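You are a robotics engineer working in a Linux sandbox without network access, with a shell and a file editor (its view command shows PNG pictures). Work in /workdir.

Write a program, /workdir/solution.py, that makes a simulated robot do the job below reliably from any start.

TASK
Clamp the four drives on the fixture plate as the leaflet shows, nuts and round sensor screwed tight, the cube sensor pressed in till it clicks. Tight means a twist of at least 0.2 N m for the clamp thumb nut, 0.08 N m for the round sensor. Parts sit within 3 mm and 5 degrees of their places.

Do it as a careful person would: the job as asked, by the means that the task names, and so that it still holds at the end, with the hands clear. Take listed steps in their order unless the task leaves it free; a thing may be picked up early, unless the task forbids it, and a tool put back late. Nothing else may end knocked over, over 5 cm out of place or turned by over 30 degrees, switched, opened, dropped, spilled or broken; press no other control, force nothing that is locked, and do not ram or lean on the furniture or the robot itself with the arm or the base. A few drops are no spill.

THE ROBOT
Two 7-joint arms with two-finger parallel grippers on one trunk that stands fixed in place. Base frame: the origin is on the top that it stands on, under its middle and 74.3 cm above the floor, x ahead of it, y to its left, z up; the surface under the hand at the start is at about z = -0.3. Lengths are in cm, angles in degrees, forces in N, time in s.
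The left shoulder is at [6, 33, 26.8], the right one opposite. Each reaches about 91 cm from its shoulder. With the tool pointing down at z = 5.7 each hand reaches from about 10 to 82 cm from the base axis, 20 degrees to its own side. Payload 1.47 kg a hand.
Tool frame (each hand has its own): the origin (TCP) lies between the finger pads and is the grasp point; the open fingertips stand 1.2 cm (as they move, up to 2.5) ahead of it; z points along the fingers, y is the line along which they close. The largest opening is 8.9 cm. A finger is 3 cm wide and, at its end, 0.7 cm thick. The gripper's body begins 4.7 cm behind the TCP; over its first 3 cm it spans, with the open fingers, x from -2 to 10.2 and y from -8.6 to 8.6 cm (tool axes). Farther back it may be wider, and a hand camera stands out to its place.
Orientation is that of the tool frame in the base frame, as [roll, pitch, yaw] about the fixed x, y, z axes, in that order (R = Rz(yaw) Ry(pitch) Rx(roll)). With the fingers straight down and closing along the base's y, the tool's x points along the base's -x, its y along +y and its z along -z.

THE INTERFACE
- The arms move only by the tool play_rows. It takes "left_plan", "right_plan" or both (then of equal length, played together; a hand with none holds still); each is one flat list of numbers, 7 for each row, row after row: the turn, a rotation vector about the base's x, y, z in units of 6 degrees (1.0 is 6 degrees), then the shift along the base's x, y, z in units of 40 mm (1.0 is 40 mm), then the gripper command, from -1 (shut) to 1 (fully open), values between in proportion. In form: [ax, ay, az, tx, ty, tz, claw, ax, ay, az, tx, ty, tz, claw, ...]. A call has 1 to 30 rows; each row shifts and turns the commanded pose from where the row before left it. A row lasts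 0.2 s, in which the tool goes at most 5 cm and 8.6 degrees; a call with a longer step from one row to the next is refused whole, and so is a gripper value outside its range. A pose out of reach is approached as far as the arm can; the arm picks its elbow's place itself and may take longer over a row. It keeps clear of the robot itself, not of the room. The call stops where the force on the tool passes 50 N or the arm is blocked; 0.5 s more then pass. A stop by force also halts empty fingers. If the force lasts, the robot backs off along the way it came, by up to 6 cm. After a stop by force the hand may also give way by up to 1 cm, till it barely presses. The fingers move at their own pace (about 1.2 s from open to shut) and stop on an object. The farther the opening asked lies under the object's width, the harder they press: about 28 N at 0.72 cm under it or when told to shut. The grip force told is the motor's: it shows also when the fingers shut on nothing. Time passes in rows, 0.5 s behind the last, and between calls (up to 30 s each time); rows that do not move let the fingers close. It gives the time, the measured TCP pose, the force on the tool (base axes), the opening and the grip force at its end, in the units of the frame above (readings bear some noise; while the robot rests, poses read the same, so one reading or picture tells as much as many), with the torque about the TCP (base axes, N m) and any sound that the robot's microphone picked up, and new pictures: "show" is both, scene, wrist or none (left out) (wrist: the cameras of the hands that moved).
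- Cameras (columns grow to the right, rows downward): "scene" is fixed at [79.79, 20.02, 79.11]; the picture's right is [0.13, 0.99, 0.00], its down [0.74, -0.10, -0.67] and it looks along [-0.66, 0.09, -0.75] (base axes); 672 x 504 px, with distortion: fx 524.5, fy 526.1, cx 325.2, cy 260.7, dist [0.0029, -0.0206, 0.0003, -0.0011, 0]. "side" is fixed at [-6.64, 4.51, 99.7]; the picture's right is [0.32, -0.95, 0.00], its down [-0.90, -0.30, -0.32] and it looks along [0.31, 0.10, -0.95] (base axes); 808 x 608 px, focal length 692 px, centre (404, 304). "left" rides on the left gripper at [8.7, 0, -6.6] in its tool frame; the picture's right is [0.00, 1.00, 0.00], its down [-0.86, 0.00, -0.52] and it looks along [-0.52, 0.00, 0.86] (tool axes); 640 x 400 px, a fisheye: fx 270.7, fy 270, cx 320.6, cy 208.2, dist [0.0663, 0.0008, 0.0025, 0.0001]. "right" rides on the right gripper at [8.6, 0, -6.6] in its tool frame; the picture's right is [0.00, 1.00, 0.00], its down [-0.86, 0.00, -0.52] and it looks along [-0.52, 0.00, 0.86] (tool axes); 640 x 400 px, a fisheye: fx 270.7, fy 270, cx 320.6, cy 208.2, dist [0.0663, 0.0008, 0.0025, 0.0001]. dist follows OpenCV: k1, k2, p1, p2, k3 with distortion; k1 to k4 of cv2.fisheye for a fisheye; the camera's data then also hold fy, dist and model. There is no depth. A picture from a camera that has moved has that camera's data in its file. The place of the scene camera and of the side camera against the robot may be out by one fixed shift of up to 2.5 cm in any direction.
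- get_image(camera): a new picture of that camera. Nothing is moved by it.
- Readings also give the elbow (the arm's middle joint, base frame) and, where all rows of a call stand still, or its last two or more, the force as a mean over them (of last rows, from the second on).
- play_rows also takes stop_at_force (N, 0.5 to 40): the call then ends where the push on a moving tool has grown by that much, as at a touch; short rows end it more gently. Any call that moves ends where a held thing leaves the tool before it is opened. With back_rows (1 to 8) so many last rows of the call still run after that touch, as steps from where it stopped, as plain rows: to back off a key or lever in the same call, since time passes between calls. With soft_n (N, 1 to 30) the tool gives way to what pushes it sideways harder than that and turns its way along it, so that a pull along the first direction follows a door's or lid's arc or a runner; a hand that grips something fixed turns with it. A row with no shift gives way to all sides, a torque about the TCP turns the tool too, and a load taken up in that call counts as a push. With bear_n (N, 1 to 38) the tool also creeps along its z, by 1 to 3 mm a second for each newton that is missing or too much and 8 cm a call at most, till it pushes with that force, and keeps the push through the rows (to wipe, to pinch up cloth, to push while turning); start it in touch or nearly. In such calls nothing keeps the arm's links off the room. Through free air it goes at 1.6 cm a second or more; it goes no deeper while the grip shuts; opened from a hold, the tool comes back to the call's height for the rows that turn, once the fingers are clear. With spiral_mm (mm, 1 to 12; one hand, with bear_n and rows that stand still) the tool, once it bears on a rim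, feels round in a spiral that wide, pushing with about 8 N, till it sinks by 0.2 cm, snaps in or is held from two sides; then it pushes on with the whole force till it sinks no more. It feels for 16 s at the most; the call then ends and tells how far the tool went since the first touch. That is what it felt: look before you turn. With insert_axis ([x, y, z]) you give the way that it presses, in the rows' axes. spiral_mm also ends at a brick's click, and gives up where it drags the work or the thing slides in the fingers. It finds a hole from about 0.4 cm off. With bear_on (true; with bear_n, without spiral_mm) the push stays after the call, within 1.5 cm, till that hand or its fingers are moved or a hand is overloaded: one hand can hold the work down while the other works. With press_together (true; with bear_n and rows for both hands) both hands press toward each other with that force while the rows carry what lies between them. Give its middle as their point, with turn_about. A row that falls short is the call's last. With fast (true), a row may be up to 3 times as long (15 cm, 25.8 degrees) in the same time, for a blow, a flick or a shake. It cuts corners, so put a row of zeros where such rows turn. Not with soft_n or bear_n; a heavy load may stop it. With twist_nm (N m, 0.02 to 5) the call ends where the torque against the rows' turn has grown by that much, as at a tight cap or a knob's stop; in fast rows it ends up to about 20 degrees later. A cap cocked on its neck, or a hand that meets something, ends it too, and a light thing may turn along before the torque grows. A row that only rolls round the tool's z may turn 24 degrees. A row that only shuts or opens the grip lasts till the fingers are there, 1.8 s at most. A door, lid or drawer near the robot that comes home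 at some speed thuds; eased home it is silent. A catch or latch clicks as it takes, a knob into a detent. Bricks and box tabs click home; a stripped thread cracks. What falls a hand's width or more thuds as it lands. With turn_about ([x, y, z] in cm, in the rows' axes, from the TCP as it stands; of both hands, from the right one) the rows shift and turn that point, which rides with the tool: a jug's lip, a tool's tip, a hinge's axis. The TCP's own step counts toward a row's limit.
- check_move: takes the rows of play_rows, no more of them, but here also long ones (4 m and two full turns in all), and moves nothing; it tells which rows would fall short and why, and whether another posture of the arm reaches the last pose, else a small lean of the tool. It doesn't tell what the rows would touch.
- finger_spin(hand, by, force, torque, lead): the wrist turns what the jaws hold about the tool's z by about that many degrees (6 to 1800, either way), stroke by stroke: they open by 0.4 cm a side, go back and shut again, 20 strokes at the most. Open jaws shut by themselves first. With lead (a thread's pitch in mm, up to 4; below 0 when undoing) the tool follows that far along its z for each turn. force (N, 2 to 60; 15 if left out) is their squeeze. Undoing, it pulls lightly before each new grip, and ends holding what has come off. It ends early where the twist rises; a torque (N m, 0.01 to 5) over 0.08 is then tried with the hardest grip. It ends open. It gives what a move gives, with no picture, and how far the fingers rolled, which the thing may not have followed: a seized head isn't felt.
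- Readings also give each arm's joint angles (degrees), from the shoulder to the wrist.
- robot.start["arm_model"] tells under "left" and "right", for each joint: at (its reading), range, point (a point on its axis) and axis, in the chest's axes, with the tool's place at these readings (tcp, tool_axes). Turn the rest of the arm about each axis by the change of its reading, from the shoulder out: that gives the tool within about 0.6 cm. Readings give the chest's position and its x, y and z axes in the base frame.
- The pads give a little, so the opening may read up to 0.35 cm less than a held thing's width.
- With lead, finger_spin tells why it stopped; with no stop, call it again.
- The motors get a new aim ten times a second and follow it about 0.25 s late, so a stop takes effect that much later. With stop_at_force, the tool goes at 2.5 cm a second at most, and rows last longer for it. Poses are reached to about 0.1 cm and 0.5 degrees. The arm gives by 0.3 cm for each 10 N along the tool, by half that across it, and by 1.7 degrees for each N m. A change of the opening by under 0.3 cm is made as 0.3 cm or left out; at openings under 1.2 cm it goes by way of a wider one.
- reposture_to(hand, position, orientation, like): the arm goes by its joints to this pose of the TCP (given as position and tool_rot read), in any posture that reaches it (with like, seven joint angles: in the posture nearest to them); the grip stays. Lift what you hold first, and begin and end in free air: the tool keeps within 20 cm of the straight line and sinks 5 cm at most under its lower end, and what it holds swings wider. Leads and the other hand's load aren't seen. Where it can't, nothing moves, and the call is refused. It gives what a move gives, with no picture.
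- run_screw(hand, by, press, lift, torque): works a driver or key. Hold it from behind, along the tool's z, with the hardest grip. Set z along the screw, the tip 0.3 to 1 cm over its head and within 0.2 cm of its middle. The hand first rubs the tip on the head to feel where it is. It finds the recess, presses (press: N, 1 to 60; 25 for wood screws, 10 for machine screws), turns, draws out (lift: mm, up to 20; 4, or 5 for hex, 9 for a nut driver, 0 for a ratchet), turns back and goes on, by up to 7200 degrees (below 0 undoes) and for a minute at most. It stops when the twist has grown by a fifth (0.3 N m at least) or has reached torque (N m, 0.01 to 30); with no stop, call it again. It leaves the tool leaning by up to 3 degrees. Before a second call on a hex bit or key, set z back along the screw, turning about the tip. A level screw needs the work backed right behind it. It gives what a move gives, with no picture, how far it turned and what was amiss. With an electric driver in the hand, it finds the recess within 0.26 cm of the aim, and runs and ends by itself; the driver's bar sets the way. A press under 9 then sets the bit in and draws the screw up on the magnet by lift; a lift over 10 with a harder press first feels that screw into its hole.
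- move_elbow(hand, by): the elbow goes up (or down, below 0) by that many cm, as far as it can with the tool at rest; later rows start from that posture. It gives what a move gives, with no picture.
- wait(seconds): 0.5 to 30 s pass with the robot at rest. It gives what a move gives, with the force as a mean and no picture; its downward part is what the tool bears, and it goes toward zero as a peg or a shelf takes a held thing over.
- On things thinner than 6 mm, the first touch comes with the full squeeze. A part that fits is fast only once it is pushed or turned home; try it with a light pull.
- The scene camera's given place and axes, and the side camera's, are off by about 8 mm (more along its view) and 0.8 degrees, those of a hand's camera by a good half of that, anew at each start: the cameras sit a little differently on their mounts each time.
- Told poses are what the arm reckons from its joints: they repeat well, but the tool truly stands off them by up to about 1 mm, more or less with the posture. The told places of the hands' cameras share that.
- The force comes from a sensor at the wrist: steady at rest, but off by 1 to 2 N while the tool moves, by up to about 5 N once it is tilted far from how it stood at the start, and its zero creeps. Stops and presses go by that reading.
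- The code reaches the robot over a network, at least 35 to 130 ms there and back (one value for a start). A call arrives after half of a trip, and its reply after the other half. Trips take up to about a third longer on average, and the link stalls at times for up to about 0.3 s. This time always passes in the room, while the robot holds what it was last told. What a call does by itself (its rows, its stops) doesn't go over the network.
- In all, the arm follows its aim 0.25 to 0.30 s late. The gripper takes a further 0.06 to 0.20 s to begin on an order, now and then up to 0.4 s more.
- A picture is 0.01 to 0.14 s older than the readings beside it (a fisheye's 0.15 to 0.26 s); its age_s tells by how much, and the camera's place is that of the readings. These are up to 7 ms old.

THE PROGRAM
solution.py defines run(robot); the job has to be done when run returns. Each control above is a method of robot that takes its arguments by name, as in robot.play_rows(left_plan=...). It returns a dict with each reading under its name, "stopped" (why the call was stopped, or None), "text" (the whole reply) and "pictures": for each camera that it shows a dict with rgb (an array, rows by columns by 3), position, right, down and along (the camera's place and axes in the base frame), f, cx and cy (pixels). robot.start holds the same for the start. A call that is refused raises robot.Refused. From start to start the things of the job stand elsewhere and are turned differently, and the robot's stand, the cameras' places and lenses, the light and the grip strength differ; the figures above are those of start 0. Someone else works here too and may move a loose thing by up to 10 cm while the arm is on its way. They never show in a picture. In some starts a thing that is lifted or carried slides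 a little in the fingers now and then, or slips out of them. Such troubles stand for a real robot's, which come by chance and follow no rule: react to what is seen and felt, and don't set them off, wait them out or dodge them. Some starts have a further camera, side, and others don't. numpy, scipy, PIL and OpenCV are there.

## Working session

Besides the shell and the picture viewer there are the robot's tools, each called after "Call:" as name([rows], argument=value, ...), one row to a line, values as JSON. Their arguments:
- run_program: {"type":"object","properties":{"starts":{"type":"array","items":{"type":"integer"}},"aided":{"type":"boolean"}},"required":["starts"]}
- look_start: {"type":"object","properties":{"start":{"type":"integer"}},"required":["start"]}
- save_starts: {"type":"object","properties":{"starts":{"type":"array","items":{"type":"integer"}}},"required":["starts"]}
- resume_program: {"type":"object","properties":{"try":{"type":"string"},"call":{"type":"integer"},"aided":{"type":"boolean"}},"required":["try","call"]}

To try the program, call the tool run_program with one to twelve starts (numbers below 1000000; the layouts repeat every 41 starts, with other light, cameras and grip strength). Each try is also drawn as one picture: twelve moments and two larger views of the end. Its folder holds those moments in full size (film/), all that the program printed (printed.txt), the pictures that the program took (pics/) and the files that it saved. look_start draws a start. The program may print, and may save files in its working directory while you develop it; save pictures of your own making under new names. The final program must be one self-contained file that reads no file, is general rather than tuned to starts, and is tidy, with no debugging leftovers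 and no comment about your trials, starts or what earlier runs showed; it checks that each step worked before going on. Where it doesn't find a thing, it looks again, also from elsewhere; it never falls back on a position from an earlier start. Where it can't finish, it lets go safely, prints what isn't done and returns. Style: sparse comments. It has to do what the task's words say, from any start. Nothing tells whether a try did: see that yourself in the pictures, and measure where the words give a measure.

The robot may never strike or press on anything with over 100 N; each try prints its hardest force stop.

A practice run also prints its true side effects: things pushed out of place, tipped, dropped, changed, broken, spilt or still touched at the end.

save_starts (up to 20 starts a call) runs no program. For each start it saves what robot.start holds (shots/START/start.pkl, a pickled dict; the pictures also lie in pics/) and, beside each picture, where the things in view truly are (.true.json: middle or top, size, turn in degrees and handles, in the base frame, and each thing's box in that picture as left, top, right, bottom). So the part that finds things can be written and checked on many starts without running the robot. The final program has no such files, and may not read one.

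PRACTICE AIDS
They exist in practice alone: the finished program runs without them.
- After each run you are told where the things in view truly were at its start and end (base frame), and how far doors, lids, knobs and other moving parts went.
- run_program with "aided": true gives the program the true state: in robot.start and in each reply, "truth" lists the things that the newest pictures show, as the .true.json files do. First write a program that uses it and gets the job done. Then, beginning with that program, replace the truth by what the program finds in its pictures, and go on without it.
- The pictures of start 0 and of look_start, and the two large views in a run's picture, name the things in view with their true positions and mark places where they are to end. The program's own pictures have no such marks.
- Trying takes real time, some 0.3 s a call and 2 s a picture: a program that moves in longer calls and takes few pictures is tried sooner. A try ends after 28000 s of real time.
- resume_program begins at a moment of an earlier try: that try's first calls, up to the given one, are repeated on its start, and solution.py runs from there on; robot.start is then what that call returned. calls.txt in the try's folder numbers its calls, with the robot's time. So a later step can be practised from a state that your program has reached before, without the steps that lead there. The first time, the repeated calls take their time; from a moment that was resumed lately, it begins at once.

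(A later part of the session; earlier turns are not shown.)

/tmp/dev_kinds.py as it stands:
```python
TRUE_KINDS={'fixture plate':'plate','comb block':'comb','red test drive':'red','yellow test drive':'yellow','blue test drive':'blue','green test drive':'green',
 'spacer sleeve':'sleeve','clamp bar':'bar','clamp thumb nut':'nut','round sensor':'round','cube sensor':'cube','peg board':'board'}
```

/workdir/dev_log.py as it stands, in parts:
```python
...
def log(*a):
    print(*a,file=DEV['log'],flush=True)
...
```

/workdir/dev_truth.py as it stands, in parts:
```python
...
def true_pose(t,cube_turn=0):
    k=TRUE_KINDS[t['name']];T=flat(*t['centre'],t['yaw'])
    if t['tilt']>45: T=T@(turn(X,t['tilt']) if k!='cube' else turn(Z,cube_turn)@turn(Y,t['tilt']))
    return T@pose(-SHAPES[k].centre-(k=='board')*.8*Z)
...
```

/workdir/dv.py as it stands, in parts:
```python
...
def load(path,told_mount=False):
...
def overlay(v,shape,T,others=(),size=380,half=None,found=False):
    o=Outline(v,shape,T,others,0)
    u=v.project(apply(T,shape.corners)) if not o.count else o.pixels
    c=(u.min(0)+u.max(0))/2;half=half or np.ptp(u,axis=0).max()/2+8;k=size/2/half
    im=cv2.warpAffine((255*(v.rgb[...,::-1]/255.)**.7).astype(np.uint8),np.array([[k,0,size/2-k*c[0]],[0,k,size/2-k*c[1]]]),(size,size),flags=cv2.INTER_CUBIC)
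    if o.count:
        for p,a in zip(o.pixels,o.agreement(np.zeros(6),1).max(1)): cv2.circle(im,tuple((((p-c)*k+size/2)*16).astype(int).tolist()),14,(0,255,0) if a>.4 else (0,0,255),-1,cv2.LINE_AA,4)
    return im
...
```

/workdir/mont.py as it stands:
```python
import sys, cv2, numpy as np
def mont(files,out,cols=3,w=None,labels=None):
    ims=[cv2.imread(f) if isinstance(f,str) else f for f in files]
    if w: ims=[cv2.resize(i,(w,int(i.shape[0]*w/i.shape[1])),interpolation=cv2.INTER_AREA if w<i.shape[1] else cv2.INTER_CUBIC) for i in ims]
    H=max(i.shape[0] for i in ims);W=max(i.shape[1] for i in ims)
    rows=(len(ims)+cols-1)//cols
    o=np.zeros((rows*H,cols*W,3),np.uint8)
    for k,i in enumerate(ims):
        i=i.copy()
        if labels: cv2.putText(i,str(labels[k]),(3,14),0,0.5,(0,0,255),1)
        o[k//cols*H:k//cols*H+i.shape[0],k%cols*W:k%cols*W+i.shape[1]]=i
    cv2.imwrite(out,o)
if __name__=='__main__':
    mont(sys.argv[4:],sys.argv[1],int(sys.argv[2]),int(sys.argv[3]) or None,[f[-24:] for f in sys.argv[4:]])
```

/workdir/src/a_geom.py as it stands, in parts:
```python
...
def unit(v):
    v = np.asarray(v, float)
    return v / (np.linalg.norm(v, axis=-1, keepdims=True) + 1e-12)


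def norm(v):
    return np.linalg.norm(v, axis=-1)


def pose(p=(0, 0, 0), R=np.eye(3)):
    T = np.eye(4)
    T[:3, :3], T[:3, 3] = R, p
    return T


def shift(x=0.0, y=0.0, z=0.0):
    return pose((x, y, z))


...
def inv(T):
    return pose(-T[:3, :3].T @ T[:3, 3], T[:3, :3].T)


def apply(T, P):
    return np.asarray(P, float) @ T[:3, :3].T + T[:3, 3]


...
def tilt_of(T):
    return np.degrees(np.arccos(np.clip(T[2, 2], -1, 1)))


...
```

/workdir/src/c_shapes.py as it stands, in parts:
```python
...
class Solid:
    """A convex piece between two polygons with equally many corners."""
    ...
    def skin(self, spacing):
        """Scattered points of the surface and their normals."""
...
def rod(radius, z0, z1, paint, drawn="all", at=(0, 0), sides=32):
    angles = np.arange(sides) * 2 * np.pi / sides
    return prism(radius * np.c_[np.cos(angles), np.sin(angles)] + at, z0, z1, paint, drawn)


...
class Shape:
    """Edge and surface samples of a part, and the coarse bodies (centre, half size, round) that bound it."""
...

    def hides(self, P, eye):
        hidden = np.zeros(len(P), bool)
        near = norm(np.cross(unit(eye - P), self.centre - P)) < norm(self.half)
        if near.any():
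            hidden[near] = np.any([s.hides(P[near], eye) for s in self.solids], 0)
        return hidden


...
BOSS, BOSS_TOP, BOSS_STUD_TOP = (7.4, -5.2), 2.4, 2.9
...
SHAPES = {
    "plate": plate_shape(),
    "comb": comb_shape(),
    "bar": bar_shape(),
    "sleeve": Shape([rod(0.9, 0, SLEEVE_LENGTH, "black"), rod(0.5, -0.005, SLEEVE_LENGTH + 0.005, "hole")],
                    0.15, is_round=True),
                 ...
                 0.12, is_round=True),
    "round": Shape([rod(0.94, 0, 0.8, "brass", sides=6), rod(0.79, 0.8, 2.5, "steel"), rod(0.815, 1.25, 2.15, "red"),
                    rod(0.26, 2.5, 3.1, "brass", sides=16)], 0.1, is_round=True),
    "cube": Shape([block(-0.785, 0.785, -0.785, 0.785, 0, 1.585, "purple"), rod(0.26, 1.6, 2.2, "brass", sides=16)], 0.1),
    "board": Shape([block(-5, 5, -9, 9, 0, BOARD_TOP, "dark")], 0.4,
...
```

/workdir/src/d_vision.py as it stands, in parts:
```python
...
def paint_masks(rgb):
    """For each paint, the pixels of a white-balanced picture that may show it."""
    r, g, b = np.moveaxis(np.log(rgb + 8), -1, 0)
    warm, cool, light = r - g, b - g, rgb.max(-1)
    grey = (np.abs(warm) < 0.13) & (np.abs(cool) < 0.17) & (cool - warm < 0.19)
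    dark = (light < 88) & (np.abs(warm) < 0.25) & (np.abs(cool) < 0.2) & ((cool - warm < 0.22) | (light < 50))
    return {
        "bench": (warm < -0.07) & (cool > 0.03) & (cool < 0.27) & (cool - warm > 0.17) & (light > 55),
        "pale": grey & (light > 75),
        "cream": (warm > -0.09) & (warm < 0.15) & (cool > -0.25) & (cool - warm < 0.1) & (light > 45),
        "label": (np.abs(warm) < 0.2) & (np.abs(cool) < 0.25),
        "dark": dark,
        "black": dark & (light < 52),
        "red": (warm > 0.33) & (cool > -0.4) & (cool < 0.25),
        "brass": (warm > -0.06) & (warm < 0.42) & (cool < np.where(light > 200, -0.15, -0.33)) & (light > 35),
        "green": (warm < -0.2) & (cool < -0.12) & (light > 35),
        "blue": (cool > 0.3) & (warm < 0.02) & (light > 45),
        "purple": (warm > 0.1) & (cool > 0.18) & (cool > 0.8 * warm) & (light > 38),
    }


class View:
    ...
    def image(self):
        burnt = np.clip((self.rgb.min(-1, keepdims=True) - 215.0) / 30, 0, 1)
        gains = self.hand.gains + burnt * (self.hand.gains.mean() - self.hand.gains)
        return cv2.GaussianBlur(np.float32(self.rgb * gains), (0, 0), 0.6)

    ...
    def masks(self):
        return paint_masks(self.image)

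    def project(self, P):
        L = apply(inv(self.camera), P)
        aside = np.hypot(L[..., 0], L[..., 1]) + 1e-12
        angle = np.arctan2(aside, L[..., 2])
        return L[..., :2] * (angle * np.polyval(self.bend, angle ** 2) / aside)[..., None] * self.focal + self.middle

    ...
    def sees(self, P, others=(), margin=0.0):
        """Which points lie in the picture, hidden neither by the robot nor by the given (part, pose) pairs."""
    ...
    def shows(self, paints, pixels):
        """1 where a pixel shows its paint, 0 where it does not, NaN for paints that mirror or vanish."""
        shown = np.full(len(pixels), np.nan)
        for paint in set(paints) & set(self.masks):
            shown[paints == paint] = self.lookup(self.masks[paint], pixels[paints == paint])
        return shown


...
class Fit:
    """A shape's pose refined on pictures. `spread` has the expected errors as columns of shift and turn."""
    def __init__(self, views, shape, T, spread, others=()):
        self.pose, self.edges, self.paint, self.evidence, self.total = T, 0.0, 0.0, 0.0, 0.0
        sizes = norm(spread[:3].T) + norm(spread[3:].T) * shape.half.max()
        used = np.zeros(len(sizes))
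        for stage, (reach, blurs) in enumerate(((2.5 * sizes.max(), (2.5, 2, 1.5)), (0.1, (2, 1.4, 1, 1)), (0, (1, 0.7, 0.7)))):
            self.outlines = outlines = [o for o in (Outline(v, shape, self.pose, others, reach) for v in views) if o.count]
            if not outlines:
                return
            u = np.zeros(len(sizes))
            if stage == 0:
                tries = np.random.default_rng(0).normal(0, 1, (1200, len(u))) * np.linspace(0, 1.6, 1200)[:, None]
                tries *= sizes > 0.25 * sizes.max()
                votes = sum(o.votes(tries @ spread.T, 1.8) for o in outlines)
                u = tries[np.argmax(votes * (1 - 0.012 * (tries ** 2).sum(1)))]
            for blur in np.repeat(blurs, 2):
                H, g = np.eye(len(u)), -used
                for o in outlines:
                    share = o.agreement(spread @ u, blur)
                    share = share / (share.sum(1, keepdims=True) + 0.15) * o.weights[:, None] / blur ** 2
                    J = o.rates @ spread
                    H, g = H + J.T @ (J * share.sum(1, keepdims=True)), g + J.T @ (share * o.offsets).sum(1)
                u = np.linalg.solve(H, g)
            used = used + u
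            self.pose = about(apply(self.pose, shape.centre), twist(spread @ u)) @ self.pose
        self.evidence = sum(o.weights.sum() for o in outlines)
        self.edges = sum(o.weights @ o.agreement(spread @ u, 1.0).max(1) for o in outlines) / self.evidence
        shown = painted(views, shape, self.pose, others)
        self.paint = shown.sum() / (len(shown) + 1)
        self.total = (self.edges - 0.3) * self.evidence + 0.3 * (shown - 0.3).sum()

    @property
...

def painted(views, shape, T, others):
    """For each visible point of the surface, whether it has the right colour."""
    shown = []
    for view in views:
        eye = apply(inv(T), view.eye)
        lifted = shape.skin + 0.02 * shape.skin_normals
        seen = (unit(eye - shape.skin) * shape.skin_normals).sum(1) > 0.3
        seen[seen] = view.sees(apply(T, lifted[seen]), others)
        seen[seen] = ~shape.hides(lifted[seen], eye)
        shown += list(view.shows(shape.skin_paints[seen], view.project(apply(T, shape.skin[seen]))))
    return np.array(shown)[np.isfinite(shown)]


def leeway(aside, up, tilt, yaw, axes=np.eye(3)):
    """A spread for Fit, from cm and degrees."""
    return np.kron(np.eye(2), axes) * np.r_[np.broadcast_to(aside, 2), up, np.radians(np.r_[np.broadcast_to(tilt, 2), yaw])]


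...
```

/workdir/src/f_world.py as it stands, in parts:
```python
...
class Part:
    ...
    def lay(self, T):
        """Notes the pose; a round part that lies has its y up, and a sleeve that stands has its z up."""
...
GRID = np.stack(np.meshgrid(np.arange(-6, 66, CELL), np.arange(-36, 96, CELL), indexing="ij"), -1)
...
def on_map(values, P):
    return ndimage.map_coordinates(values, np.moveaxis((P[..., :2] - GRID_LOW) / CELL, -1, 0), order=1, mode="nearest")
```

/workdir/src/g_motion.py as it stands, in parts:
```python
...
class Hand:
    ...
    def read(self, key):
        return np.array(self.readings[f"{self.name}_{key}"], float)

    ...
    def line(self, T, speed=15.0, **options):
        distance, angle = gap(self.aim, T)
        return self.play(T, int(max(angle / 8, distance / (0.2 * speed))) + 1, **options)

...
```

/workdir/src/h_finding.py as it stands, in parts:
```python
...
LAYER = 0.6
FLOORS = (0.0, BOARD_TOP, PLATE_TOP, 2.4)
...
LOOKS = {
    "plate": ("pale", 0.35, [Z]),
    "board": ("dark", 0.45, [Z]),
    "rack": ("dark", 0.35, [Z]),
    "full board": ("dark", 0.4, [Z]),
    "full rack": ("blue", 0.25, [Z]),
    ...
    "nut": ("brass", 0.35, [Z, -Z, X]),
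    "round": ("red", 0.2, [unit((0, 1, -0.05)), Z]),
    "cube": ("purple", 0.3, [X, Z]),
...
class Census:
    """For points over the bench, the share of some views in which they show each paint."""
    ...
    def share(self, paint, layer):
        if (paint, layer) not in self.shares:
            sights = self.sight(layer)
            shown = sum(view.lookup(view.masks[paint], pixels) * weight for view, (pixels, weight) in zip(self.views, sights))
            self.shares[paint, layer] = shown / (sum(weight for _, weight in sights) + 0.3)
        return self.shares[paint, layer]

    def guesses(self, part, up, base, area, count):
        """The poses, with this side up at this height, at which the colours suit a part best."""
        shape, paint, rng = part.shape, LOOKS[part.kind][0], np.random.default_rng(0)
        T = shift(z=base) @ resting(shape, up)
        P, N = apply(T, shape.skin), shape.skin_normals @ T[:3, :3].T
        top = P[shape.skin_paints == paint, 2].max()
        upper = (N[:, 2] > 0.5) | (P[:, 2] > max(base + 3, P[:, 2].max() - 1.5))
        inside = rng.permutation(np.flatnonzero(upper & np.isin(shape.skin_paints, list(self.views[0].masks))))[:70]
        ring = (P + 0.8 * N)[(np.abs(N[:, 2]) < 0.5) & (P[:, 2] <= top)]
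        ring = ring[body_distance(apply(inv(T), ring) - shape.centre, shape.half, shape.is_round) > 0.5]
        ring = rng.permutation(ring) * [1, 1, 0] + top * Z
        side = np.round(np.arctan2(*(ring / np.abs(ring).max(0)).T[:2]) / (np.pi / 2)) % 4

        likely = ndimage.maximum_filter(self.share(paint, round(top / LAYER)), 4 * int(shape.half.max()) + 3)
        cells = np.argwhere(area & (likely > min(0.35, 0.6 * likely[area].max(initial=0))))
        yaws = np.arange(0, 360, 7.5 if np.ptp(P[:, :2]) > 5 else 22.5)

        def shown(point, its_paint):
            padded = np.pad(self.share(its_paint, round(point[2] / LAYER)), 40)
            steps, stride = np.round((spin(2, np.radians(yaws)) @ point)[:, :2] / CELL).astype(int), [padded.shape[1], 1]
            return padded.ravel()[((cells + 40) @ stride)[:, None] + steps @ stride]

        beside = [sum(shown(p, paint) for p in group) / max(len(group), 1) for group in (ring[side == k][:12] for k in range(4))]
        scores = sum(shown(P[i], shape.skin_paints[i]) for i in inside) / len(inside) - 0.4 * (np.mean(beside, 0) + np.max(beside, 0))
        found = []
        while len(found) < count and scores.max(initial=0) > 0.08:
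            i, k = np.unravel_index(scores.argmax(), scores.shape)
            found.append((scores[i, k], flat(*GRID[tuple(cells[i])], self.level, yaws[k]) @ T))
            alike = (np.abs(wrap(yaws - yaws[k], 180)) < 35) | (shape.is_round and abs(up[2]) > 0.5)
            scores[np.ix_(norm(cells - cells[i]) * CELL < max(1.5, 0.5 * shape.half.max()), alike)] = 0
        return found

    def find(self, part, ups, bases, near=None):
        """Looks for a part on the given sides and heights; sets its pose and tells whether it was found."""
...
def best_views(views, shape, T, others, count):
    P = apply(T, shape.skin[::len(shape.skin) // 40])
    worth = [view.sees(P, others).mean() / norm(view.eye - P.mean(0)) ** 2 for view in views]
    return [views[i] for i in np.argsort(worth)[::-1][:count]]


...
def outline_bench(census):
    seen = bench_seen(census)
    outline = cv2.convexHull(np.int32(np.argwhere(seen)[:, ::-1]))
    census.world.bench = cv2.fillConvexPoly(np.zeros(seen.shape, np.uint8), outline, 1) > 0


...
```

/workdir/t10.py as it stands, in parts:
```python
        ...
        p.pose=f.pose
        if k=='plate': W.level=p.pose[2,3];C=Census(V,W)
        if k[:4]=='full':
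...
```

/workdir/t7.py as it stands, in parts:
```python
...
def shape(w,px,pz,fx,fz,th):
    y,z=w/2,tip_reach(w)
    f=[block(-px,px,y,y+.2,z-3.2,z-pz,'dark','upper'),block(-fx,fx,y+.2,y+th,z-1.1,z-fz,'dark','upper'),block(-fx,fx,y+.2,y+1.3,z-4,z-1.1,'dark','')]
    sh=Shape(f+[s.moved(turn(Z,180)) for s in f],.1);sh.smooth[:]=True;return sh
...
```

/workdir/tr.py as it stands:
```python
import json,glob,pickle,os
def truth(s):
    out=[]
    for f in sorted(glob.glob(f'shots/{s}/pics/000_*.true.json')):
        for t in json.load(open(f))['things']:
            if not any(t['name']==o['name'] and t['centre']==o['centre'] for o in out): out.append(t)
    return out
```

```bash
cd /workdir && export OMP_NUM_THREADS=1 && cat > sh.py <<'E'
# sh.py RUN START NAME views... : overlays of the true pose (top) and plain crops
from dv import *
run,s,kind=sys.argv[1:4]
W,H,V=load(f'runs/{run}_start{s}',True);ims=[];ims2=[]
for i in map(int,sys.argv[4:]):
    v=V[i];c=[t for t in v.d['truth'] if TRUE_KINDS.get(t['name'])==kind]
    t=min(c,key=lambda t:norm(v.tool[:3,3]-t['centre']));T=true_pose(t);sh=SHAPES[kind]
    u=v.project(apply(T,sh.corners));c=(u.min(0)+u.max(0))/2;half=np.ptp(u,axis=0).max()/2+10;size=300;k=size/2/half
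    ims2.append(cv2.warpAffine(v.rgb[...,::-1],np.array([[k,0,size/2-k*c[0]],[0,k,size/2-k*c[1]]]),(size,size),flags=cv2.INTER_CUBIC))
    ims.append(overlay(v,sh,T,size=size))
mont(ims2+ims,'v/sh.png',len(ims))
E
python3 sh.py 015 1 round 12 17 19 20 22
```

```text
(no output)
```

View /workdir/v/sh.png

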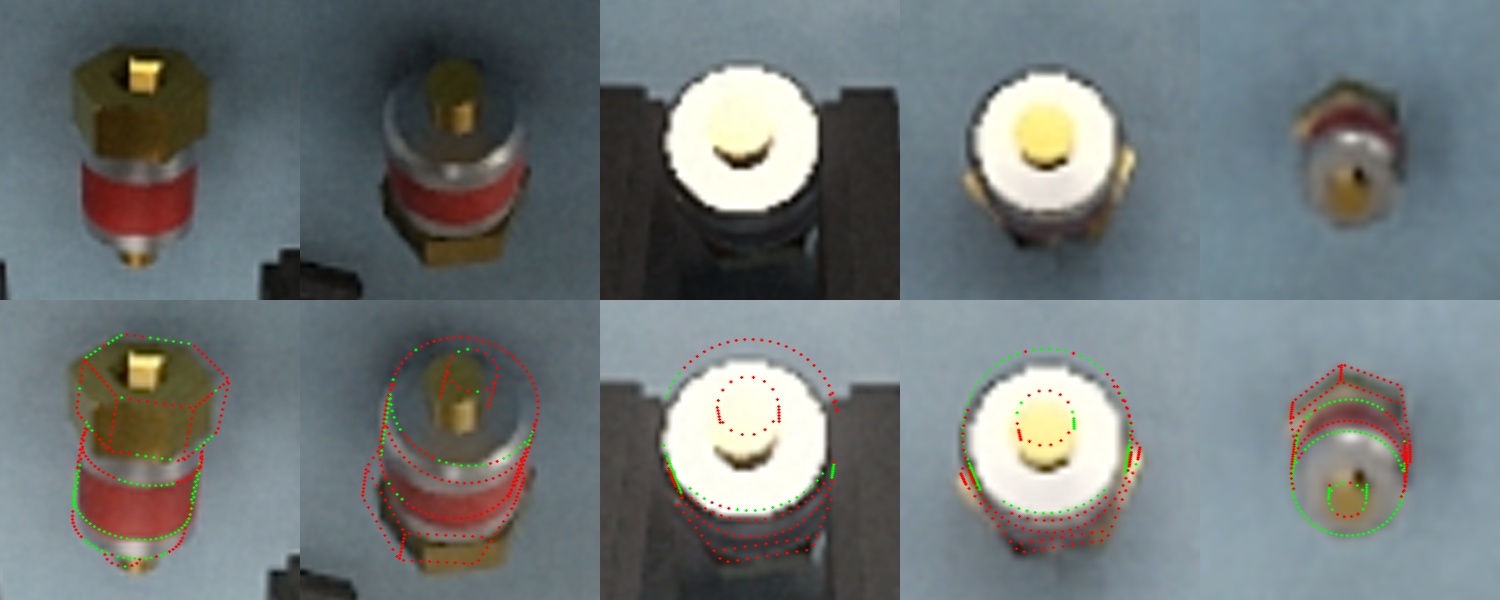

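```bash
cd /workdir && export OMP_NUM_THREADS=1 && cat > t14.py <<'E'
from dv import *
def cone(r0,r1,z0,z1,paint,drawn='all'):
    return Solid(rod(r0,z0,z1,paint).low,rod(r1,z0,z1,paint).high,paint,drawn)
def make(p):
    return Shape([rod(p['hex'],0,p['hh'],'brass',sides=6),rod(p['r'],p['hh'],p['top']-p['ch'],'steel'),cone(p['r'],p['r']-p['cr'],p['top']-p['ch'],p['top'],'steel','top'),rod(p['rb'],p['b0'],p['b1'],'red'),rod(p['rp'],p['top'],p['pin'],'brass',sides=16)],.1,is_round=True)
P=dict(hex=.94,hh=.8,r=.79,top=2.5,ch=.08,cr=.08,rb=.815,b0=1.25,b1=2.15,rp=.26,pin=3.1)
sets=[]
for s,groups in ((1,([11,12],[15,16,17],[20,21,22,23,24])),(0,([11,12],[15,16,17,18,19])),(6,([19,20,21],[24,25,26,27,28]))):
    W,H,V=load(f'runs/015_start{s}',True)
    for g in groups:
        T=V[g[0]].d['parts']['round sensor'][1]
        sets.append([[V[i] for i in g],T])
def ev(P,upd=False,sp=.04):
    sh=make(P);r=[]
    for st in sets:
        f=Fit(st[0],sh,st[1],leeway(sp,sp,1,3));r.append(f.edges)
        if upd: st[1]=f.pose
    return np.array(r)
print(ev(P,True,.12),ev(P,True))
best=ev(P).mean()
for step in (.05,.025):
  for k in P:
    for d in (step,-step):
        while 1:
            Q=dict(P);Q[k]+=d*(.5 if k[0]=='r' else 1)
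            if Q['rb']<Q['r']+.003 or min(Q['ch'],Q['cr'])<.02: break
            e=ev(Q).mean()
            if e>best+.001: best,P=e,Q
            else: break
  print(ev(P,True),{k:round(v,3) for k,v in P.items()})
sh=make(P)
mont([overlay(v,sh,T,size=250) for vs,T in sets for v in vs if norm(v.eye-T[:3,3])<20],'v/sh.png',5)
E
python3 t14.py
```

```text
[0.677 0.582 0.348 0.454 0.247 0.522 0.291] [0.679 0.595 0.349 0.465 0.248 0.525 0.292]
[0.693 0.594 0.381 0.459 0.273 0.54  0.33 ] {'hex': 0.94, 'hh': 0.8, 'r': 0.79, 'top': 2.55, 'ch': 0.08, 'cr': 0.13, 'rb': 0.815, 'b0': 1.25, 'b1': 2.1, 'rp': 0.285, 'pin': 3.1}
[0.69  0.599 0.401 0.473 0.285 0.554 0.345] {'hex': 0.915, 'hh': 0.8, 'r': 0.802, 'top': 2.55, 'ch': 0.08, 'cr': 0.105, 'rb': 0.815, 'b0': 1.25, 'b1': 2.1, 'rp': 0.285, 'pin': 3.1}
```

View /workdir/v/sh.png

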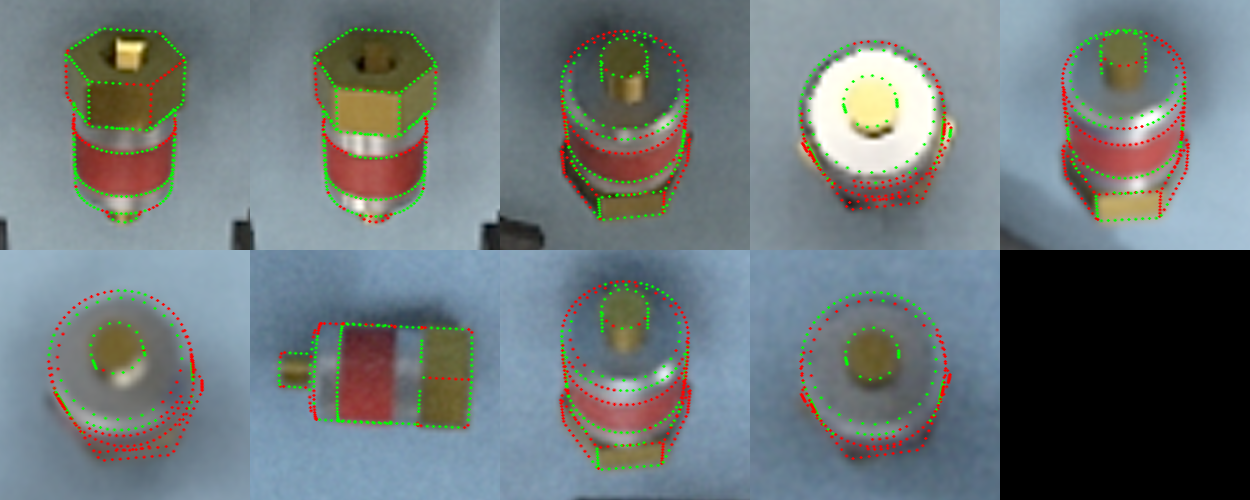

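```bash
cd /workdir && export OMP_NUM_THREADS=1 && cat > t15.py <<'E'
from dv import *
W,H,V=load(f'runs/015_start6',True)
print([t for t in V[24].d['truth'] if 'round' in t['name']])
v=V[19];T=V[20].d['parts']['round sensor'][1]
print(apply(inv(T),v.eye))
zz,xx=np.meshgrid(np.arange(-.4,3.6,.004),np.arange(-1.2,1.2,.004))
P=np.stack([xx,xx*0,zz],-1);im=cv2.remap(v.rgb[...,::-1],np.float32(v.project(apply(T,P))),None,cv2.INTER_CUBIC)
im=np.uint8(np.clip((im-30.)*1.6,0,255))
for z in np.arange(-.4,3.6,.1):
    c=int((z+.4)/.004);big=abs(z*2-round(z*2))<.01;cv2.line(im,(c,0),(c,50 if big else 25),(0,0,255),1)
    if big: cv2.putText(im,'%.1f'%z,(c+2,48),0,.45,(0,0,255),1)
for x in np.arange(-1.2,1.2,.1):
    c=int((x+1.2)/.004);big=abs(x*2-round(x*2))<.01;cv2.line(im,(0,c),(50 if big else 25,c),(0,0,255),1)
cv2.imwrite('v/sh.png',im)
E
python3 t15.py
```

```text
[{'name': 'round sensor', 'centre': [15.7, 15.7, 1.4], 'size': [1.9, 1.9, 3.1], 'yaw': 164.0, 'tilt': 0, 'foot_top_z': [-0.1, 3.0]}]
[-9.487 12.853  0.956]
```

View /workdir/v/sh.png

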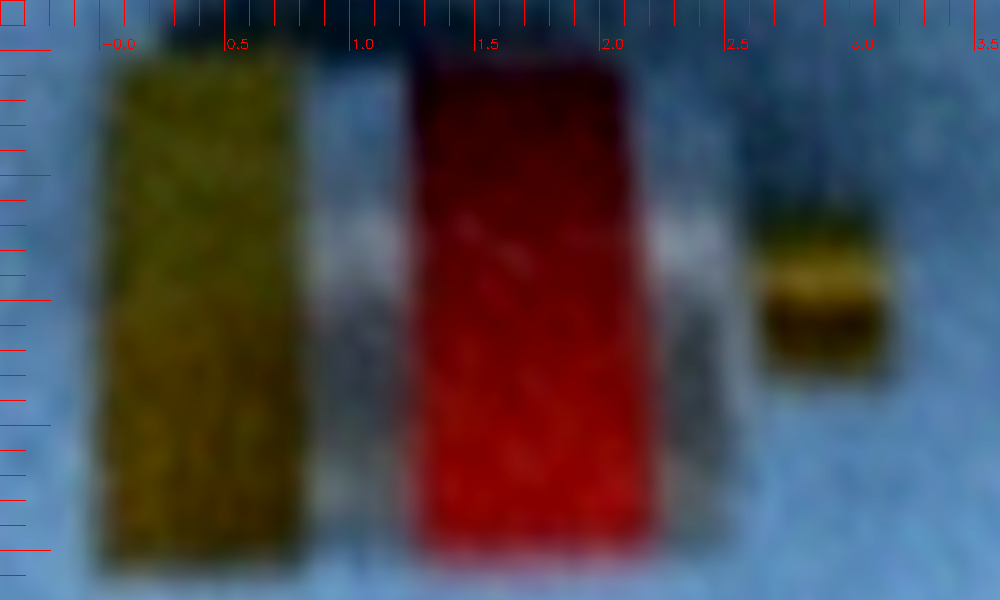

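```bash
cd /workdir && export OMP_NUM_THREADS=1 && python3 - <<'E'
s=open('src/c_shapes.py').read()
s=s.replace('''    "round": Shape([rod(0.94, 0, 0.8, "brass", sides=6), rod(0.79, 0.8, 2.5, "steel"), rod(0.815, 1.25, 2.15, "red"),
                    rod(0.26, 2.5, 3.1, "brass", sides=16)], 0.1, is_round=True),''','''    "round": Shape([rod(0.93, 0, 0.8, "brass", sides=6), rod(0.8, 0.8, 2.5, "steel"), rod(0.81, 1.25, 2.15, "red"),
                    Solid(rod(0.8, 2.5, 2.6, "steel").low, rod(0.7, 2.5, 2.6, "steel").high, "steel", "top"),
                    rod(0.28, 2.6, 3.1, "brass", sides=16)], 0.1, is_round=True),''')
s=s.replace('''    def hides(self, P, eye):
        hidden = np.zeros(len(P), bool)
        near''','''    def colours(self, T):
        """The paints of the surface samples in a pose; steel that faces up mirrors the ceiling."""
        return np.where((self.skin_paints == "steel") & (self.skin_normals @ T[2, :3] > 0.9), "pale", self.skin_paints)

    def hides(self, P, eye):
        hidden = np.zeros(len(P), bool)
        near''')
open('src/c_shapes.py','w').write(s)
s=open('src/d_vision.py').read()
s=s.replace('''        shown = painted(views, shape, self.pose, others)
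        self.paint = shown.sum() / (len(shown) + 1)
        self.total = (self.edges - 0.3) * self.evidence + 0.3 * (shown - 0.3).sum()
''','''        right, area = painted(views, shape, self.pose, others)
        if area.any():
            self.paint = np.exp(np.average(np.log((right + 0.05 * area + 0.2) / (1.05 * area + 0.7)), weights=np.sqrt(area)))
        self.total = (self.edges - 0.3) * self.evidence + 0.5 * (right - 0.3 * area).sum()
''')
a=s.index('def painted');b=s.index('def leeway')
s=s[:a]+'''def painted(views, shape, T, others):
    """For each paint, how much of its surface is seen in the right colour, and how much is seen at all."""
    colours = shape.colours(T)
    right, area = np.zeros((2, len(colours)))
    for view in views:
        eye = apply(inv(T), view.eye)
        lifted = shape.skin + 0.02 * shape.skin_normals
        facing = (unit(eye - shape.skin) * shape.skin_normals).sum(1)
        seen = (facing > 0.25) & np.isin(colours, list(view.masks))
        seen[seen] = view.sees(apply(T, lifted[seen]), others)
        seen[seen] = ~shape.hides(lifted[seen], eye)
        area[seen] += facing[seen] ** 2
        right[seen] += facing[seen] ** 2 * view.shows(colours[seen], view.project(apply(T, shape.skin[seen])))
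    return np.array([(right[colours == colour].sum(), area[colours == colour].sum()) for colour in set(colours)]).T


'''+s[b:]
open('src/d_vision.py','w').write(s)
s=open('src/h_finding.py').read()
s=s.replace('''        P, N = apply(T, shape.skin), shape.skin_normals @ T[:3, :3].T
        top = P[shape.skin_paints == paint, 2].max()
        upper = (N[:, 2] > 0.5) | (P[:, 2] > max(base + 3, P[:, 2].max() - 1.5))
        inside = rng.permutation(np.flatnonzero(upper & np.isin(shape.skin_paints, list(self.views[0].masks))))[:70]
''','''        P, N, colours = apply(T, shape.skin), shape.skin_normals @ T[:3, :3].T, shape.colours(T)
        upper = (N[:, 2] > 0.5) | (P[:, 2] > max(base + 3, P[:, 2].max() - 1.5))
        inside = rng.permutation(np.flatnonzero(upper & np.isin(colours, list(self.views[0].masks))))[:70]
        if paint not in colours[inside]:
            paint = max(colours[inside], key=list(colours[inside]).count)
        top = P[colours == paint, 2].max()
''')
s=s.replace("shown(P[i], shape.skin_paints[i])","shown(P[i], colours[i])")
open('src/h_finding.py','w').write(s)
E
cat > t16.py <<'E'
from dv import *
def world_at(W,v,skip):
    W.parts=[];W.level=v.d['level']
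    for n,(k,T) in v.d['parts'].items():
        p=Part(k,n);W.parts.append(p)
        if T is not None and n!=skip: p.lay(T)
    return next(p for p in W.parts if p.name==skip)
for s,i in ((1,20),(0,15),(6,24),(14,15)):
    W,H,V=load(f'runs/015_start{s}',True)
    T=V[i].d['parts']['round sensor'][1];p=world_at(W,V[i],'round sensor');outline_bench(Census(V[:11],W))
    for vs in ([V[i]],V[i+1:i+5],best_views(V[i+5:i+16],p.shape,T,[],4)):
        f=Fit(vs,p.shape,T,leeway(.15,.1,2,6));o='e%.2f p%.2f s%.2f |'%(f.edges,f.paint,f.score)
        for A in (W.parts[0].pose@shift(*BOSS,2.4),W.parts[0].pose@shift(*BOSS,1.2),shift(.9,0)@T,shift(0,1.2)@T):
            f=Fit(vs,p.shape,A,leeway(.15,.1,2,6));o+=' %.2f'%f.score
        print(s,o)
    for vs in (V[i+1:i+5],V[i+5:i+16]):
        C=Census(vs,W);t=time.time();p.pose=None;r=C.find(p,LOOKS['round'][2],FLOORS,None);print('  find',r,C.note[:2],C.note[2] and (round(C.note[2].score,2),C.note[2].pose[:3,3]-T[:3,3],round(tilt_of(C.note[2].pose))),round(time.time()-t))
E
python3 t16.py > /tmp/c.txt 2>&1 & python3 t10.py q 1 5 6 8 12 17 18 22 25 29 30 38; wait; cat /tmp/c.txt
```

```text
1 lev -0.07 pl 63/0.44 71 51 79 81 fu 63/1.01e+03 55 66 fu 77/293 ba 80 co 64/152 co 62/189 nu 75 nu 72 ro 53/138 cu 34/0.18 17s
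5 lev -0.10 pl 62/0.44 82 63 77 77 fu 66/1.02e+03 41 44 fu 75/242 ba 70 co 59/167 co 54/137 nu 65 nu 55 ro 40/99 cu 30/0.37 18s
1 e0.39 p0.67 s0.26 | 0.00 0.00 0.02 0.04
1 e0.36 p0.54 s0.20 | 0.01 0.02 0.06 0.04
1 e0.35 p0.50 s0.17 | 0.02 0.03 0.14 0.05
  find False ([0.6, 0.58, 0.58], [0.01, 0.0, 0.04, 0.01, 0.03, 0.01, 0.02, 0.01, 0.01, 0.08, 0.03, 0.05, 0.04, 0.03, 0.03]) (np.float64(0.08), array([ 15.844, -11.368,   1.208]), 96) 2
  find False ([0.59, 0.59, 0.56], [0.18, 0.03, 0.01, 0.03, 0.01, 0.02, 0.01, 0.02, 0.1, 0.04, 0.06, 0.1, 0.05]) (np.float64(0.2), array([-0.001,  0.183,  0.017]), 0) 3
0 e0.29 p0.35 s0.10 | 0.01 0.01 0.01 0.00
0 e0.25 p0.35 s0.09 | 0.01 0.01 0.01 0.01
0 e0.28 p0.38 s0.10 | 0.01 0.02 0.01 0.02
  find False ([0.57, 0.57, 0.57], [0.02, 0.01, 0.01, 0.01, 0.02, 0.01, 0.04, 0.01, 0.03, 0.01, 0.04, 0.04, 0.05, 0.03, 0.04, 0.03, 0.02]) (np.float64(0.05), array([28.711, 12.424,  0.741]), 86) 2
  find False ([0.59, 0.58, 0.57], [0.03, 0.01, 0.04, 0.02, 0.0, 0.04, 0.01, 0.02, 0.01]) (np.float64(0.03), array([24.531, -8.564,  0.024]), 3) 3
6 e0.33 p0.54 s0.18 | 0.00 0.00 0.03 0.01
6 e0.30 p0.44 s0.13 | 0.01 0.01 0.04 0.02
6 e0.34 p0.45 s0.15 | 0.01 0.01 0.15 0.01
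  find False ([0.54, 0.49, 0.48], [0.01, 0.01, 0.01, 0.01, 0.01, 0.01, 0.01, 0.01, 0.01, 0.04, 0.02, 0.06, 0.02, 0.03, 0.03, 0.02]) (np.float64(0.06), array([  4.911, -29.892,   0.638]), 93) 2
  find False ([0.6, 0.59, 0.57], [0.02, 0.0, 0.02, 0.01, 0.03, 0.01, 0.03, 0.01, 0.01, 0.04, 0.05, 0.05, 0.04, 0.04, 0.04, 0.04]) (np.float64(0.04), array([  5.037, -30.118,   0.491]), 93) 4
14 e0.35 p0.26 s0.09 | 0.00 0.00 0.01 0.01
14 e0.27 p0.53 s0.14 | 0.01 0.01 0.02 0.01
14 e0.44 p0.58 s0.26 | 0.01 0.02 0.02 0.01
  find False ([0.6, 0.6, 0.6], [0.01, 0.0, 0.01, 0.03, 0.01, 0.01, 0.01, 0.01, 0.0, 0.02, 0.02, 0.07, 0.04, 0.02]) (np.float64(0.07), array([11.203, 17.129,  0.251]), 78) 2
  find False ([0.58, 0.58, 0.57], [0.04, 0.01, 0.03, 0.01, 0.01, 0.02, 0.01, 0.09, 0.05]) (np.float64(0.06), array([10.991, 37.361,  0.677]), 95) 3Traceback (most recent call last):
  File "/workdir/t10.py", line 20, in <module>
    if sys.argv[1]=='v' or bad: print('  ','BAD' if bad else '',s,k,ok,(p.centre-q.centre).round(2),'%.1f'%ang,C.note[:2],'e%.2f p%.2f'%(f.edges,f.paint),settle_double.note,'%.1fs'%(time.time()-t))
                                                                                                               ^^^^^^
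AttributeError: 'Census' object has no attribute 'note'
```

```bash
cd /workdir && export OMP_NUM_THREADS=1 && sed -i "s/if k=='plate': W.level=p.pose\[2,3\];C=Census(V,W)/if k=='plate': W.level=p.pose[2,3];n_=C.note;C=Census(V,W);C.note=n_/" t10.py && python3 t10.py q 6; cat > t17.py <<'E'
from dv import *
ims=[];lab=[]
for s,i in ((1,20),(0,15),(6,24),(14,15)):
    W,H,V=load(f'runs/015_start{s}',True)
    T=V[i].d['parts']['round sensor'][1];c=apply(T,[0,0,1.6])
    vs=[v for v in V[i+1:i+16] if v.sees(c[None])[0]]
    ang=lambda v:np.degrees(np.arccos(unit(v.eye-c)[2]))
    vs=sorted(vs,key=ang);vs=[vs[k*len(vs)//10] for k in range(10)]
    for v in vs:
        u=v.project(c);k=130/(270*4/norm(v.eye-c))
        ims.append(cv2.warpAffine(np.uint8(v.image.clip(0,255))[...,::-1],np.array([[k,0,65-k*u[0]],[0,k,65-k*u[1]]]),(130,130),flags=cv2.INTER_CUBIC));lab.append('%d %dcm'%(ang(v),norm(v.eye-c)))
mont(ims,'v/sh.png',10,labels=lab)
E
python3 t17.py
```

```text
   BAD 6 plate False [ 0.1  -0.99  0.44] 8.4 ([0.7, 0.64, 0.6], [0.19, 0.19, 0.18, 0.18, 0.13, 0.13, 0.14, 0.12, 0.13, 0.13]) e0.35 p0.89 [np.float64(0.16), np.float64(0.15)] 3.2s
   BAD 6 full rack True [-1.3   1.1   0.05] 0.7 ([0.53, 0.35, 0.32], [0.04]) e0.45 p0.56 [np.float64(200.16), np.float64(12.28)] 2.3s
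   BAD 6 full board False [0.14 0.49 0.35] 41.1 ([0.8, 0.52, 0.48], [0.08, 0.04, 0.04, 0.05]) e0.13 p0.62 [np.float64(356.15), np.float64(324.96)] 2.3s
   BAD 6 bar False [ 15.36 -77.4    0.65] 58.3 ([0.84, 0.61, 0.59], [0.14, 0.09]) e0.31 p0.46 [np.float64(152.46)] 1.4s
   BAD 6 nut ([0.77, 0.74, 0.32], [], None)
   BAD 6 nut ([0.77, 0.74, 0.32], [], None)
   BAD 6 cube ([0.66, 0.65, 0.65], [], None)Traceback (most recent call last):
  File "/workdir/t10.py", line 22, in <module>
    map_bench(C);ov+=[overlay(best_views(V,p.shape,p.pose,W.around(p),1)[0],p.shape,p.pose,size=150) for p in W.parts[-2:]]
                              ~~~~~~~~~~^^^^^^^^^^^^^^^^^^^^^^^^^^^^^^^^
  File "/workdir/src/h_finding.py", line 137, in best_views
    P = apply(T, shape.skin[::len(shape.skin) // 40])
  File "/workdir/src/a_geom.py", line 53, in apply
    return np.asarray(P, float) @ T[:3, :3].T + T[:3, 3]
                                  ~^^^^^^^^
TypeError: 'NoneType' object is not subscriptable
```

View /workdir/v/sh.png

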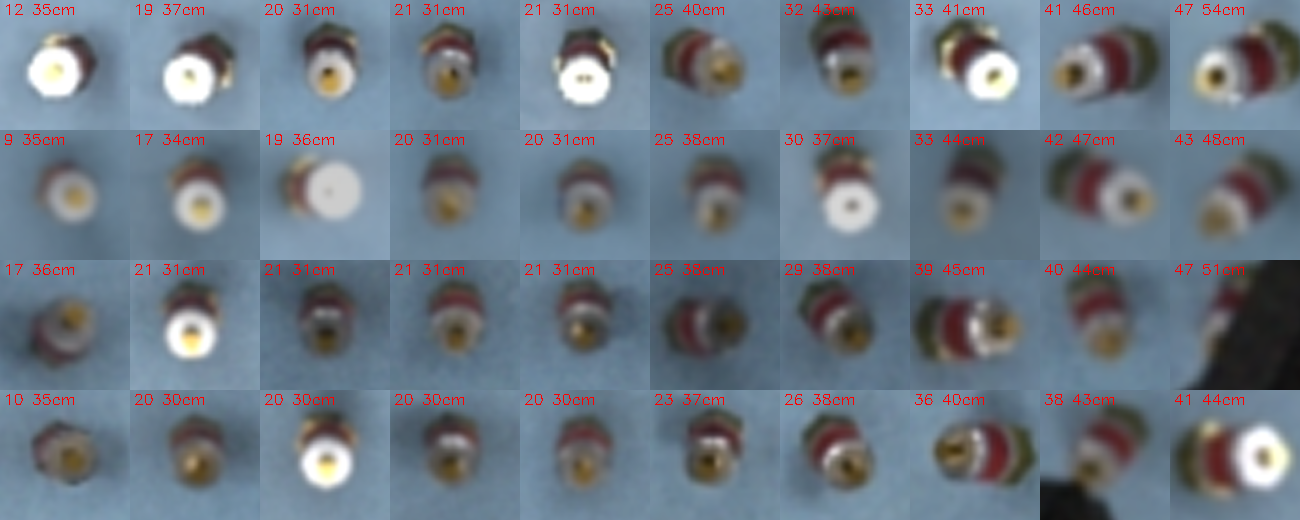

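```bash
cd /workdir && export OMP_NUM_THREADS=1 && python3 - <<'E'
s=open('src/c_shapes.py').read()
a=s.index('    def colours(self, T):');b=s.index('    def hides(self, P, eye):\n        hidden = np.zeros')
s=s[:a]+s[b:]
s=s.replace('rod(0.93, 0, 0.8, "brass", sides=6)','rod(0.93, 0, 0.8, "olive", sides=6)').replace('rod(0.81, 1.25, 2.15, "red")','rod(0.81, 1.25, 2.15, "maroon")')
s=s.replace('rod(0.28, 2.6, 3.1, "brass", sides=16)','rod(0.28, 2.6, 3.1, "olive", sides=16)').replace('rod(0.26, 1.6, 2.2, "brass", sides=16)','rod(0.26, 1.6, 2.2, "olive", sides=16)')
open('src/c_shapes.py','w').write(s)
s=open('src/d_vision.py').read()
s=s.replace("colours = shape.colours(T)","colours = shape.skin_paints")
s=s.replace('''        "brass": (warm''','''        "maroon": (warm > 0.08) & (cool > -0.2) & (cool < warm + 0.07) & (cool < 0.35),
        "olive": (warm > -0.2) & (warm < 0.42) & (cool < -0.08),
        "brass": (warm''')
open('src/d_vision.py','w').write(s)
s=open('src/h_finding.py').read()
a=s.index('        P, N, colours = apply');b=s.index('        ring = ring[body_distance')
s=s[:a]+'''        P, N, colours = apply(T, shape.skin), shape.skin_normals @ T[:3, :3].T, shape.skin_paints
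        upper = (N[:, 2] > 0.5) | (P[:, 2] > max(base + 3, P[:, 2].max() - 1.5))
        inside = [(P[i], colours[i]) for i in rng.permutation(np.flatnonzero(upper & np.isin(colours, list(self.views[0].masks))))[:70]]
        top = P[colours == paint, 2].max()
        ring = (P + 0.8 * N)[(np.abs(N[:, 2]) < 0.5) & (P[:, 2] <= top)]
        if paint not in colours[upper]:
            # Slanted views show an upright band in front of the foot of its axis.
            inside, top = [(z * Z, paint) for z in (base, base + LAYER)], base
'''+s[b:]
s=s.replace("sum(shown(P[i], colours[i]) for i in inside)","sum(shown(*probe) for probe in inside)")
s=s.replace('"round": ("red", 0.2','"round": ("maroon", 0.2')
open('src/h_finding.py','w').write(s)
E
python3 t16.py > /tmp/c.txt 2>&1 & python3 t10.py q 1 5 6 8 12 17 18 22 25 29 30 38; wait; sed 's/np.float64//' /tmp/c.txt | cut -c1-200
```

```text
1 lev -0.07 pl 63/0.44 71 51 79 81 fu 63/1.01e+03 55 66 fu 77/293 ba 80 co 64/153 co 62/188 nu 75 nu 72 ro 75/154 cu 46/0.18 17s
5 lev -0.10 pl 62/0.44 82 63 77 77 fu 66/1.02e+03 41 44 fu 75/242 ba 70 co 59/168 co 54/137 nu 64 nu 55 ro 65/126 cu 48/0.37 17s
6 lev -0.10 pl 61/0.63 45 39 53 39 fu 44/283 34 24 fu 57/260 ba 50 co 60/102 co 57/72.5 nu 64 nu 64 ro 63/102 cu 51/0.49 18s
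8 lev -0.02 pl 58/0.63 77 59 70 75 fu 59/969 40 54 fu 63/188 ba 56 co 57/194 co 56/160 nu 70 nu 55 ro 60/163 cu 41/0.24 17s
12 lev -0.17 pl 59/0.42 72 57 69 82 fu 58/1.01e+03 39 45 fu 68/214 ba 57 co 53/168 co 48/142 nu 67 nu 62 ro 51/107 cu 47/0.42 17s
17 lev -0.04 pl 61/0.41 85 56 73 76 fu 61/948 47 29 fu 69/194 ba 64 co 58/187 co 59/152 nu 68 nu 55 ro 70/120 cu 47/0.39 17s
18 lev -0.05 pl 66/0.54 78 64 78 77 fu 64/897 50 48 fu 66/215 ba 65 co 63/140 co 59/170 nu 73 nu 63 ro 61/80.5 cu 52/0.32 18s
22 lev -0.05 pl 50/0.37 79 52 70 72 fu 59/937 29 39 fu 62/129 ba 52 co 56/180 co 56/151 nu 60 nu 48 ro 59/138 cu 47/0.27 18s
25 lev -0.14 pl 65/0.44 80 59 68 80 fu 63/955 44 56 fu 76/237 ba 70 co 61/163 co 61/149 nu 68 nu 65 ro 64/167 cu 52/0.43 17s
29 lev -0.06 pl 66/0.49 84 70 77 80 fu 67/999 59 56 fu 80/260 ba 79 co 66/120 co 65/204 nu 75 nu 73 ro 77/175 cu 51/0.46 17s
   BAD 30 full board True [ 0.01 -0.13 -0.28] 0.5 ([0.88, 0.53, 0.5], [0.81, 0.52, 0.24, 0.05, 0.12]) e0.81 p0.95 [np.float64(1608.76), np.float64(1393.16)] 1.7s
30 lev -0.20 pl 59/0.49 79 63 73 79 fu 60/913 47 45 fu 76/216 ba 57 co 61/142 co 60/138 nu 68 nu 59 ro 58/94 cu 44/0.31 17s
38 lev -0.10 pl 60/0.47 79 63 77 72 fu 63/825 56 47 fu 75/215 ba 60 co 61/123 co 59/160 nu 66 nu 58 ro 66/126 cu 54/0.53 18s
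1 e0.45 p0.46 s0.21 | 0.00 0.00 0.02 0.03
1 e0.47 p0.71 s0.33 | 0.01 0.01 0.15 0.08
1 e0.47 p0.62 s0.29 | 0.01 0.01 0.26 0.10
  find False ([0.82, 0.73, 0.69], [0.12, 0.18, 0.17, 0.16, 0.07, 0.13, 0.05, 0.1, 0.06, 0.06, 0.07, 0.07, 0.09, 0.13, 0.14, 0.09, 0.08, 0.11]) ((0.17), array([-13.404,   8.371,   4.149]), 172) 2
  find True ([0.71, 0.63, 0.59], [0.09, 0.09, 0.02, 0.1, 0.04, 0.06, 0.05, 0.11, 0.02, 0.09, 0.26, 0.11, 0.11, 0.12]) ((0.21), array([ 10.707, -31.615,   1.333]), 97) 4
0 e0.30 p0.44 s0.13 | 0.01 0.01 0.00 0.01
0 e0.30 p0.59 s0.18 | 0.00 0.01 0.01 0.01
0 e0.35 p0.49 s0.17 | 0.01 0.01 0.01 0.01
  find False ([0.56, 0.49, 0.47], [0.03, 0.05, 0.07, 0.09, 0.02, 0.05, 0.11, 0.06, 0.04, 0.03, 0.03, 0.02, 0.05, 0.03, 0.09]) ((0.1), array([23.849, 11.751,  1.063]), 94) 2
  find False ([0.7, 0.58, 0.55], [0.03, 0.04, 0.04, 0.09, 0.01, 0.03, 0.06, 0.07, 0.01, 0.05, 0.17, 0.12, 0.08, 0.08, 0.07, 0.04]) ((0.17), array([ 32.426, -44.448,   0.988]), 89) 3
6 e0.33 p0.38 s0.13 | 0.00 0.00 0.02 0.01
6 e0.35 p0.64 s0.22 | 0.01 0.01 0.06 0.01
6 e0.38 p0.62 s0.24 | 0.01 0.01 0.24 0.01
  find False ([0.61, 0.54, 0.54], [0.04, 0.04, 0.19, 0.14, 0.08, 0.16, 0.13, 0.11, 0.13, 0.06, 0.09, 0.09, 0.07, 0.05]) ((0.19), array([ 16.293, -37.92 ,   0.229]), 11) 2
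  find False ([0.77, 0.75, 0.75], [0.03, 0.22, 0.07, 0.1, 0.05, 0.17, 0.06, 0.12, 0.17, 0.08, 0.14, 0.2, 0.12, 0.16, 0.09, 0.11]) ((0.18), array([ 8.058, 50.088,  3.711]), 176) 3
14 e0.32 p0.38 s0.12 | 0.00 0.00 0.01 0.01
14 e0.33 p0.69 s0.23 | 0.01 0.01 0.02 0.01
14 e0.51 p0.81 s0.42 | 0.01 0.01 0.02 0.01
  find False ([0.73, 0.7, 0.69], [0.1, 0.1, 0.03, 0.04, 0.04, 0.08, 0.07, 0.11, 0.03, 0.03, 0.11, 0.11, 0.07, 0.07, 0.07]) ((0.11), array([ 6.509, 17.33 ,  0.989]), 91) 2
  find False ([0.7, 0.68, 0.67], [0.06, 0.11, 0.11, 0.04, 0.09, 0.08, 0.07, 0.08, 0.18, 0.16, 0.18, 0.15, 0.16, 0.17, 0.15]) ((0.13), array([ 9.446, 37.447,  2.946]), 164) 3
```

```bash
cd /workdir && export OMP_NUM_THREADS=1 && cat >> dv.py <<'E'
def world_at(W,v,skip=None):
    W.parts=[];W.level=v.d['level']
    for n,(k,T) in v.d['parts'].items():
        p=Part(k,n);W.parts.append(p)
        if T is not None and n!=skip: p.lay(T)
    return next((p for p in W.parts if p.name==skip),None)
E
cat > t18.py <<'E'
from dv import *
ims=[]
for s,i in ((1,20),(0,15),(6,24),(14,15)):
    W,H,V=load(f'runs/015_start{s}',True)
    T=V[i].d['parts']['round sensor'][1];p=world_at(W,V[i],'round sensor');outline_bench(Census(V[:11],W))
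    for vs in (V[i+1:i+5],V[i+5:i+16]):
        C=Census(vs,W);area=norm(GRID-T[:2,3])<1.5
        print(s,[(round(float(a),2),(A[:2,3]-T[:2,3]).round(1)) for a,A in C.guesses(p,Z,0,area,1)],[round(float(on_map(C.share('maroon',l),T[None,:3,3])[0]),2) for l in range(-2,4)])
    v=V[i+2];im=np.uint8(v.image.clip(0,255))[...,::-1].copy();im[v.masks['maroon']]=(255,0,255);ims.append(im)
mont(ims,'v/sh.png',2,w=560)
E
python3 t18.py
```

```text
1 [(0.46, array([0. , 0.4]))] [0.24, 0.92, 0.71, 0.26, 0.25, 0.01]
1 [(0.41, array([0., 0.]))] [0.23, 0.55, 0.54, 0.46, 0.36, 0.13]
0 [(0.36, array([0., 0.]))] [0.7, 0.69, 0.48, 0.03, 0.0, 0.02]
0 [(0.27, array([0., 0.]))] [0.27, 0.4, 0.46, 0.54, 0.24, 0.01]
6 [(0.49, array([-0., -0.]))] [0.48, 0.91, 0.92, 0.09, 0.03, 0.0]
6 [(0.47, array([-0., -0.]))] [0.31, 0.63, 0.79, 0.74, 0.28, 0.18]
14 [(0.57, array([-0. , -0.1]))] [0.84, 0.88, 0.52, 0.32, 0.24, 0.2]
14 [(0.58, array([-0. , -0.1]))] [0.2, 0.39, 0.55, 0.73, 0.35, 0.22]
```

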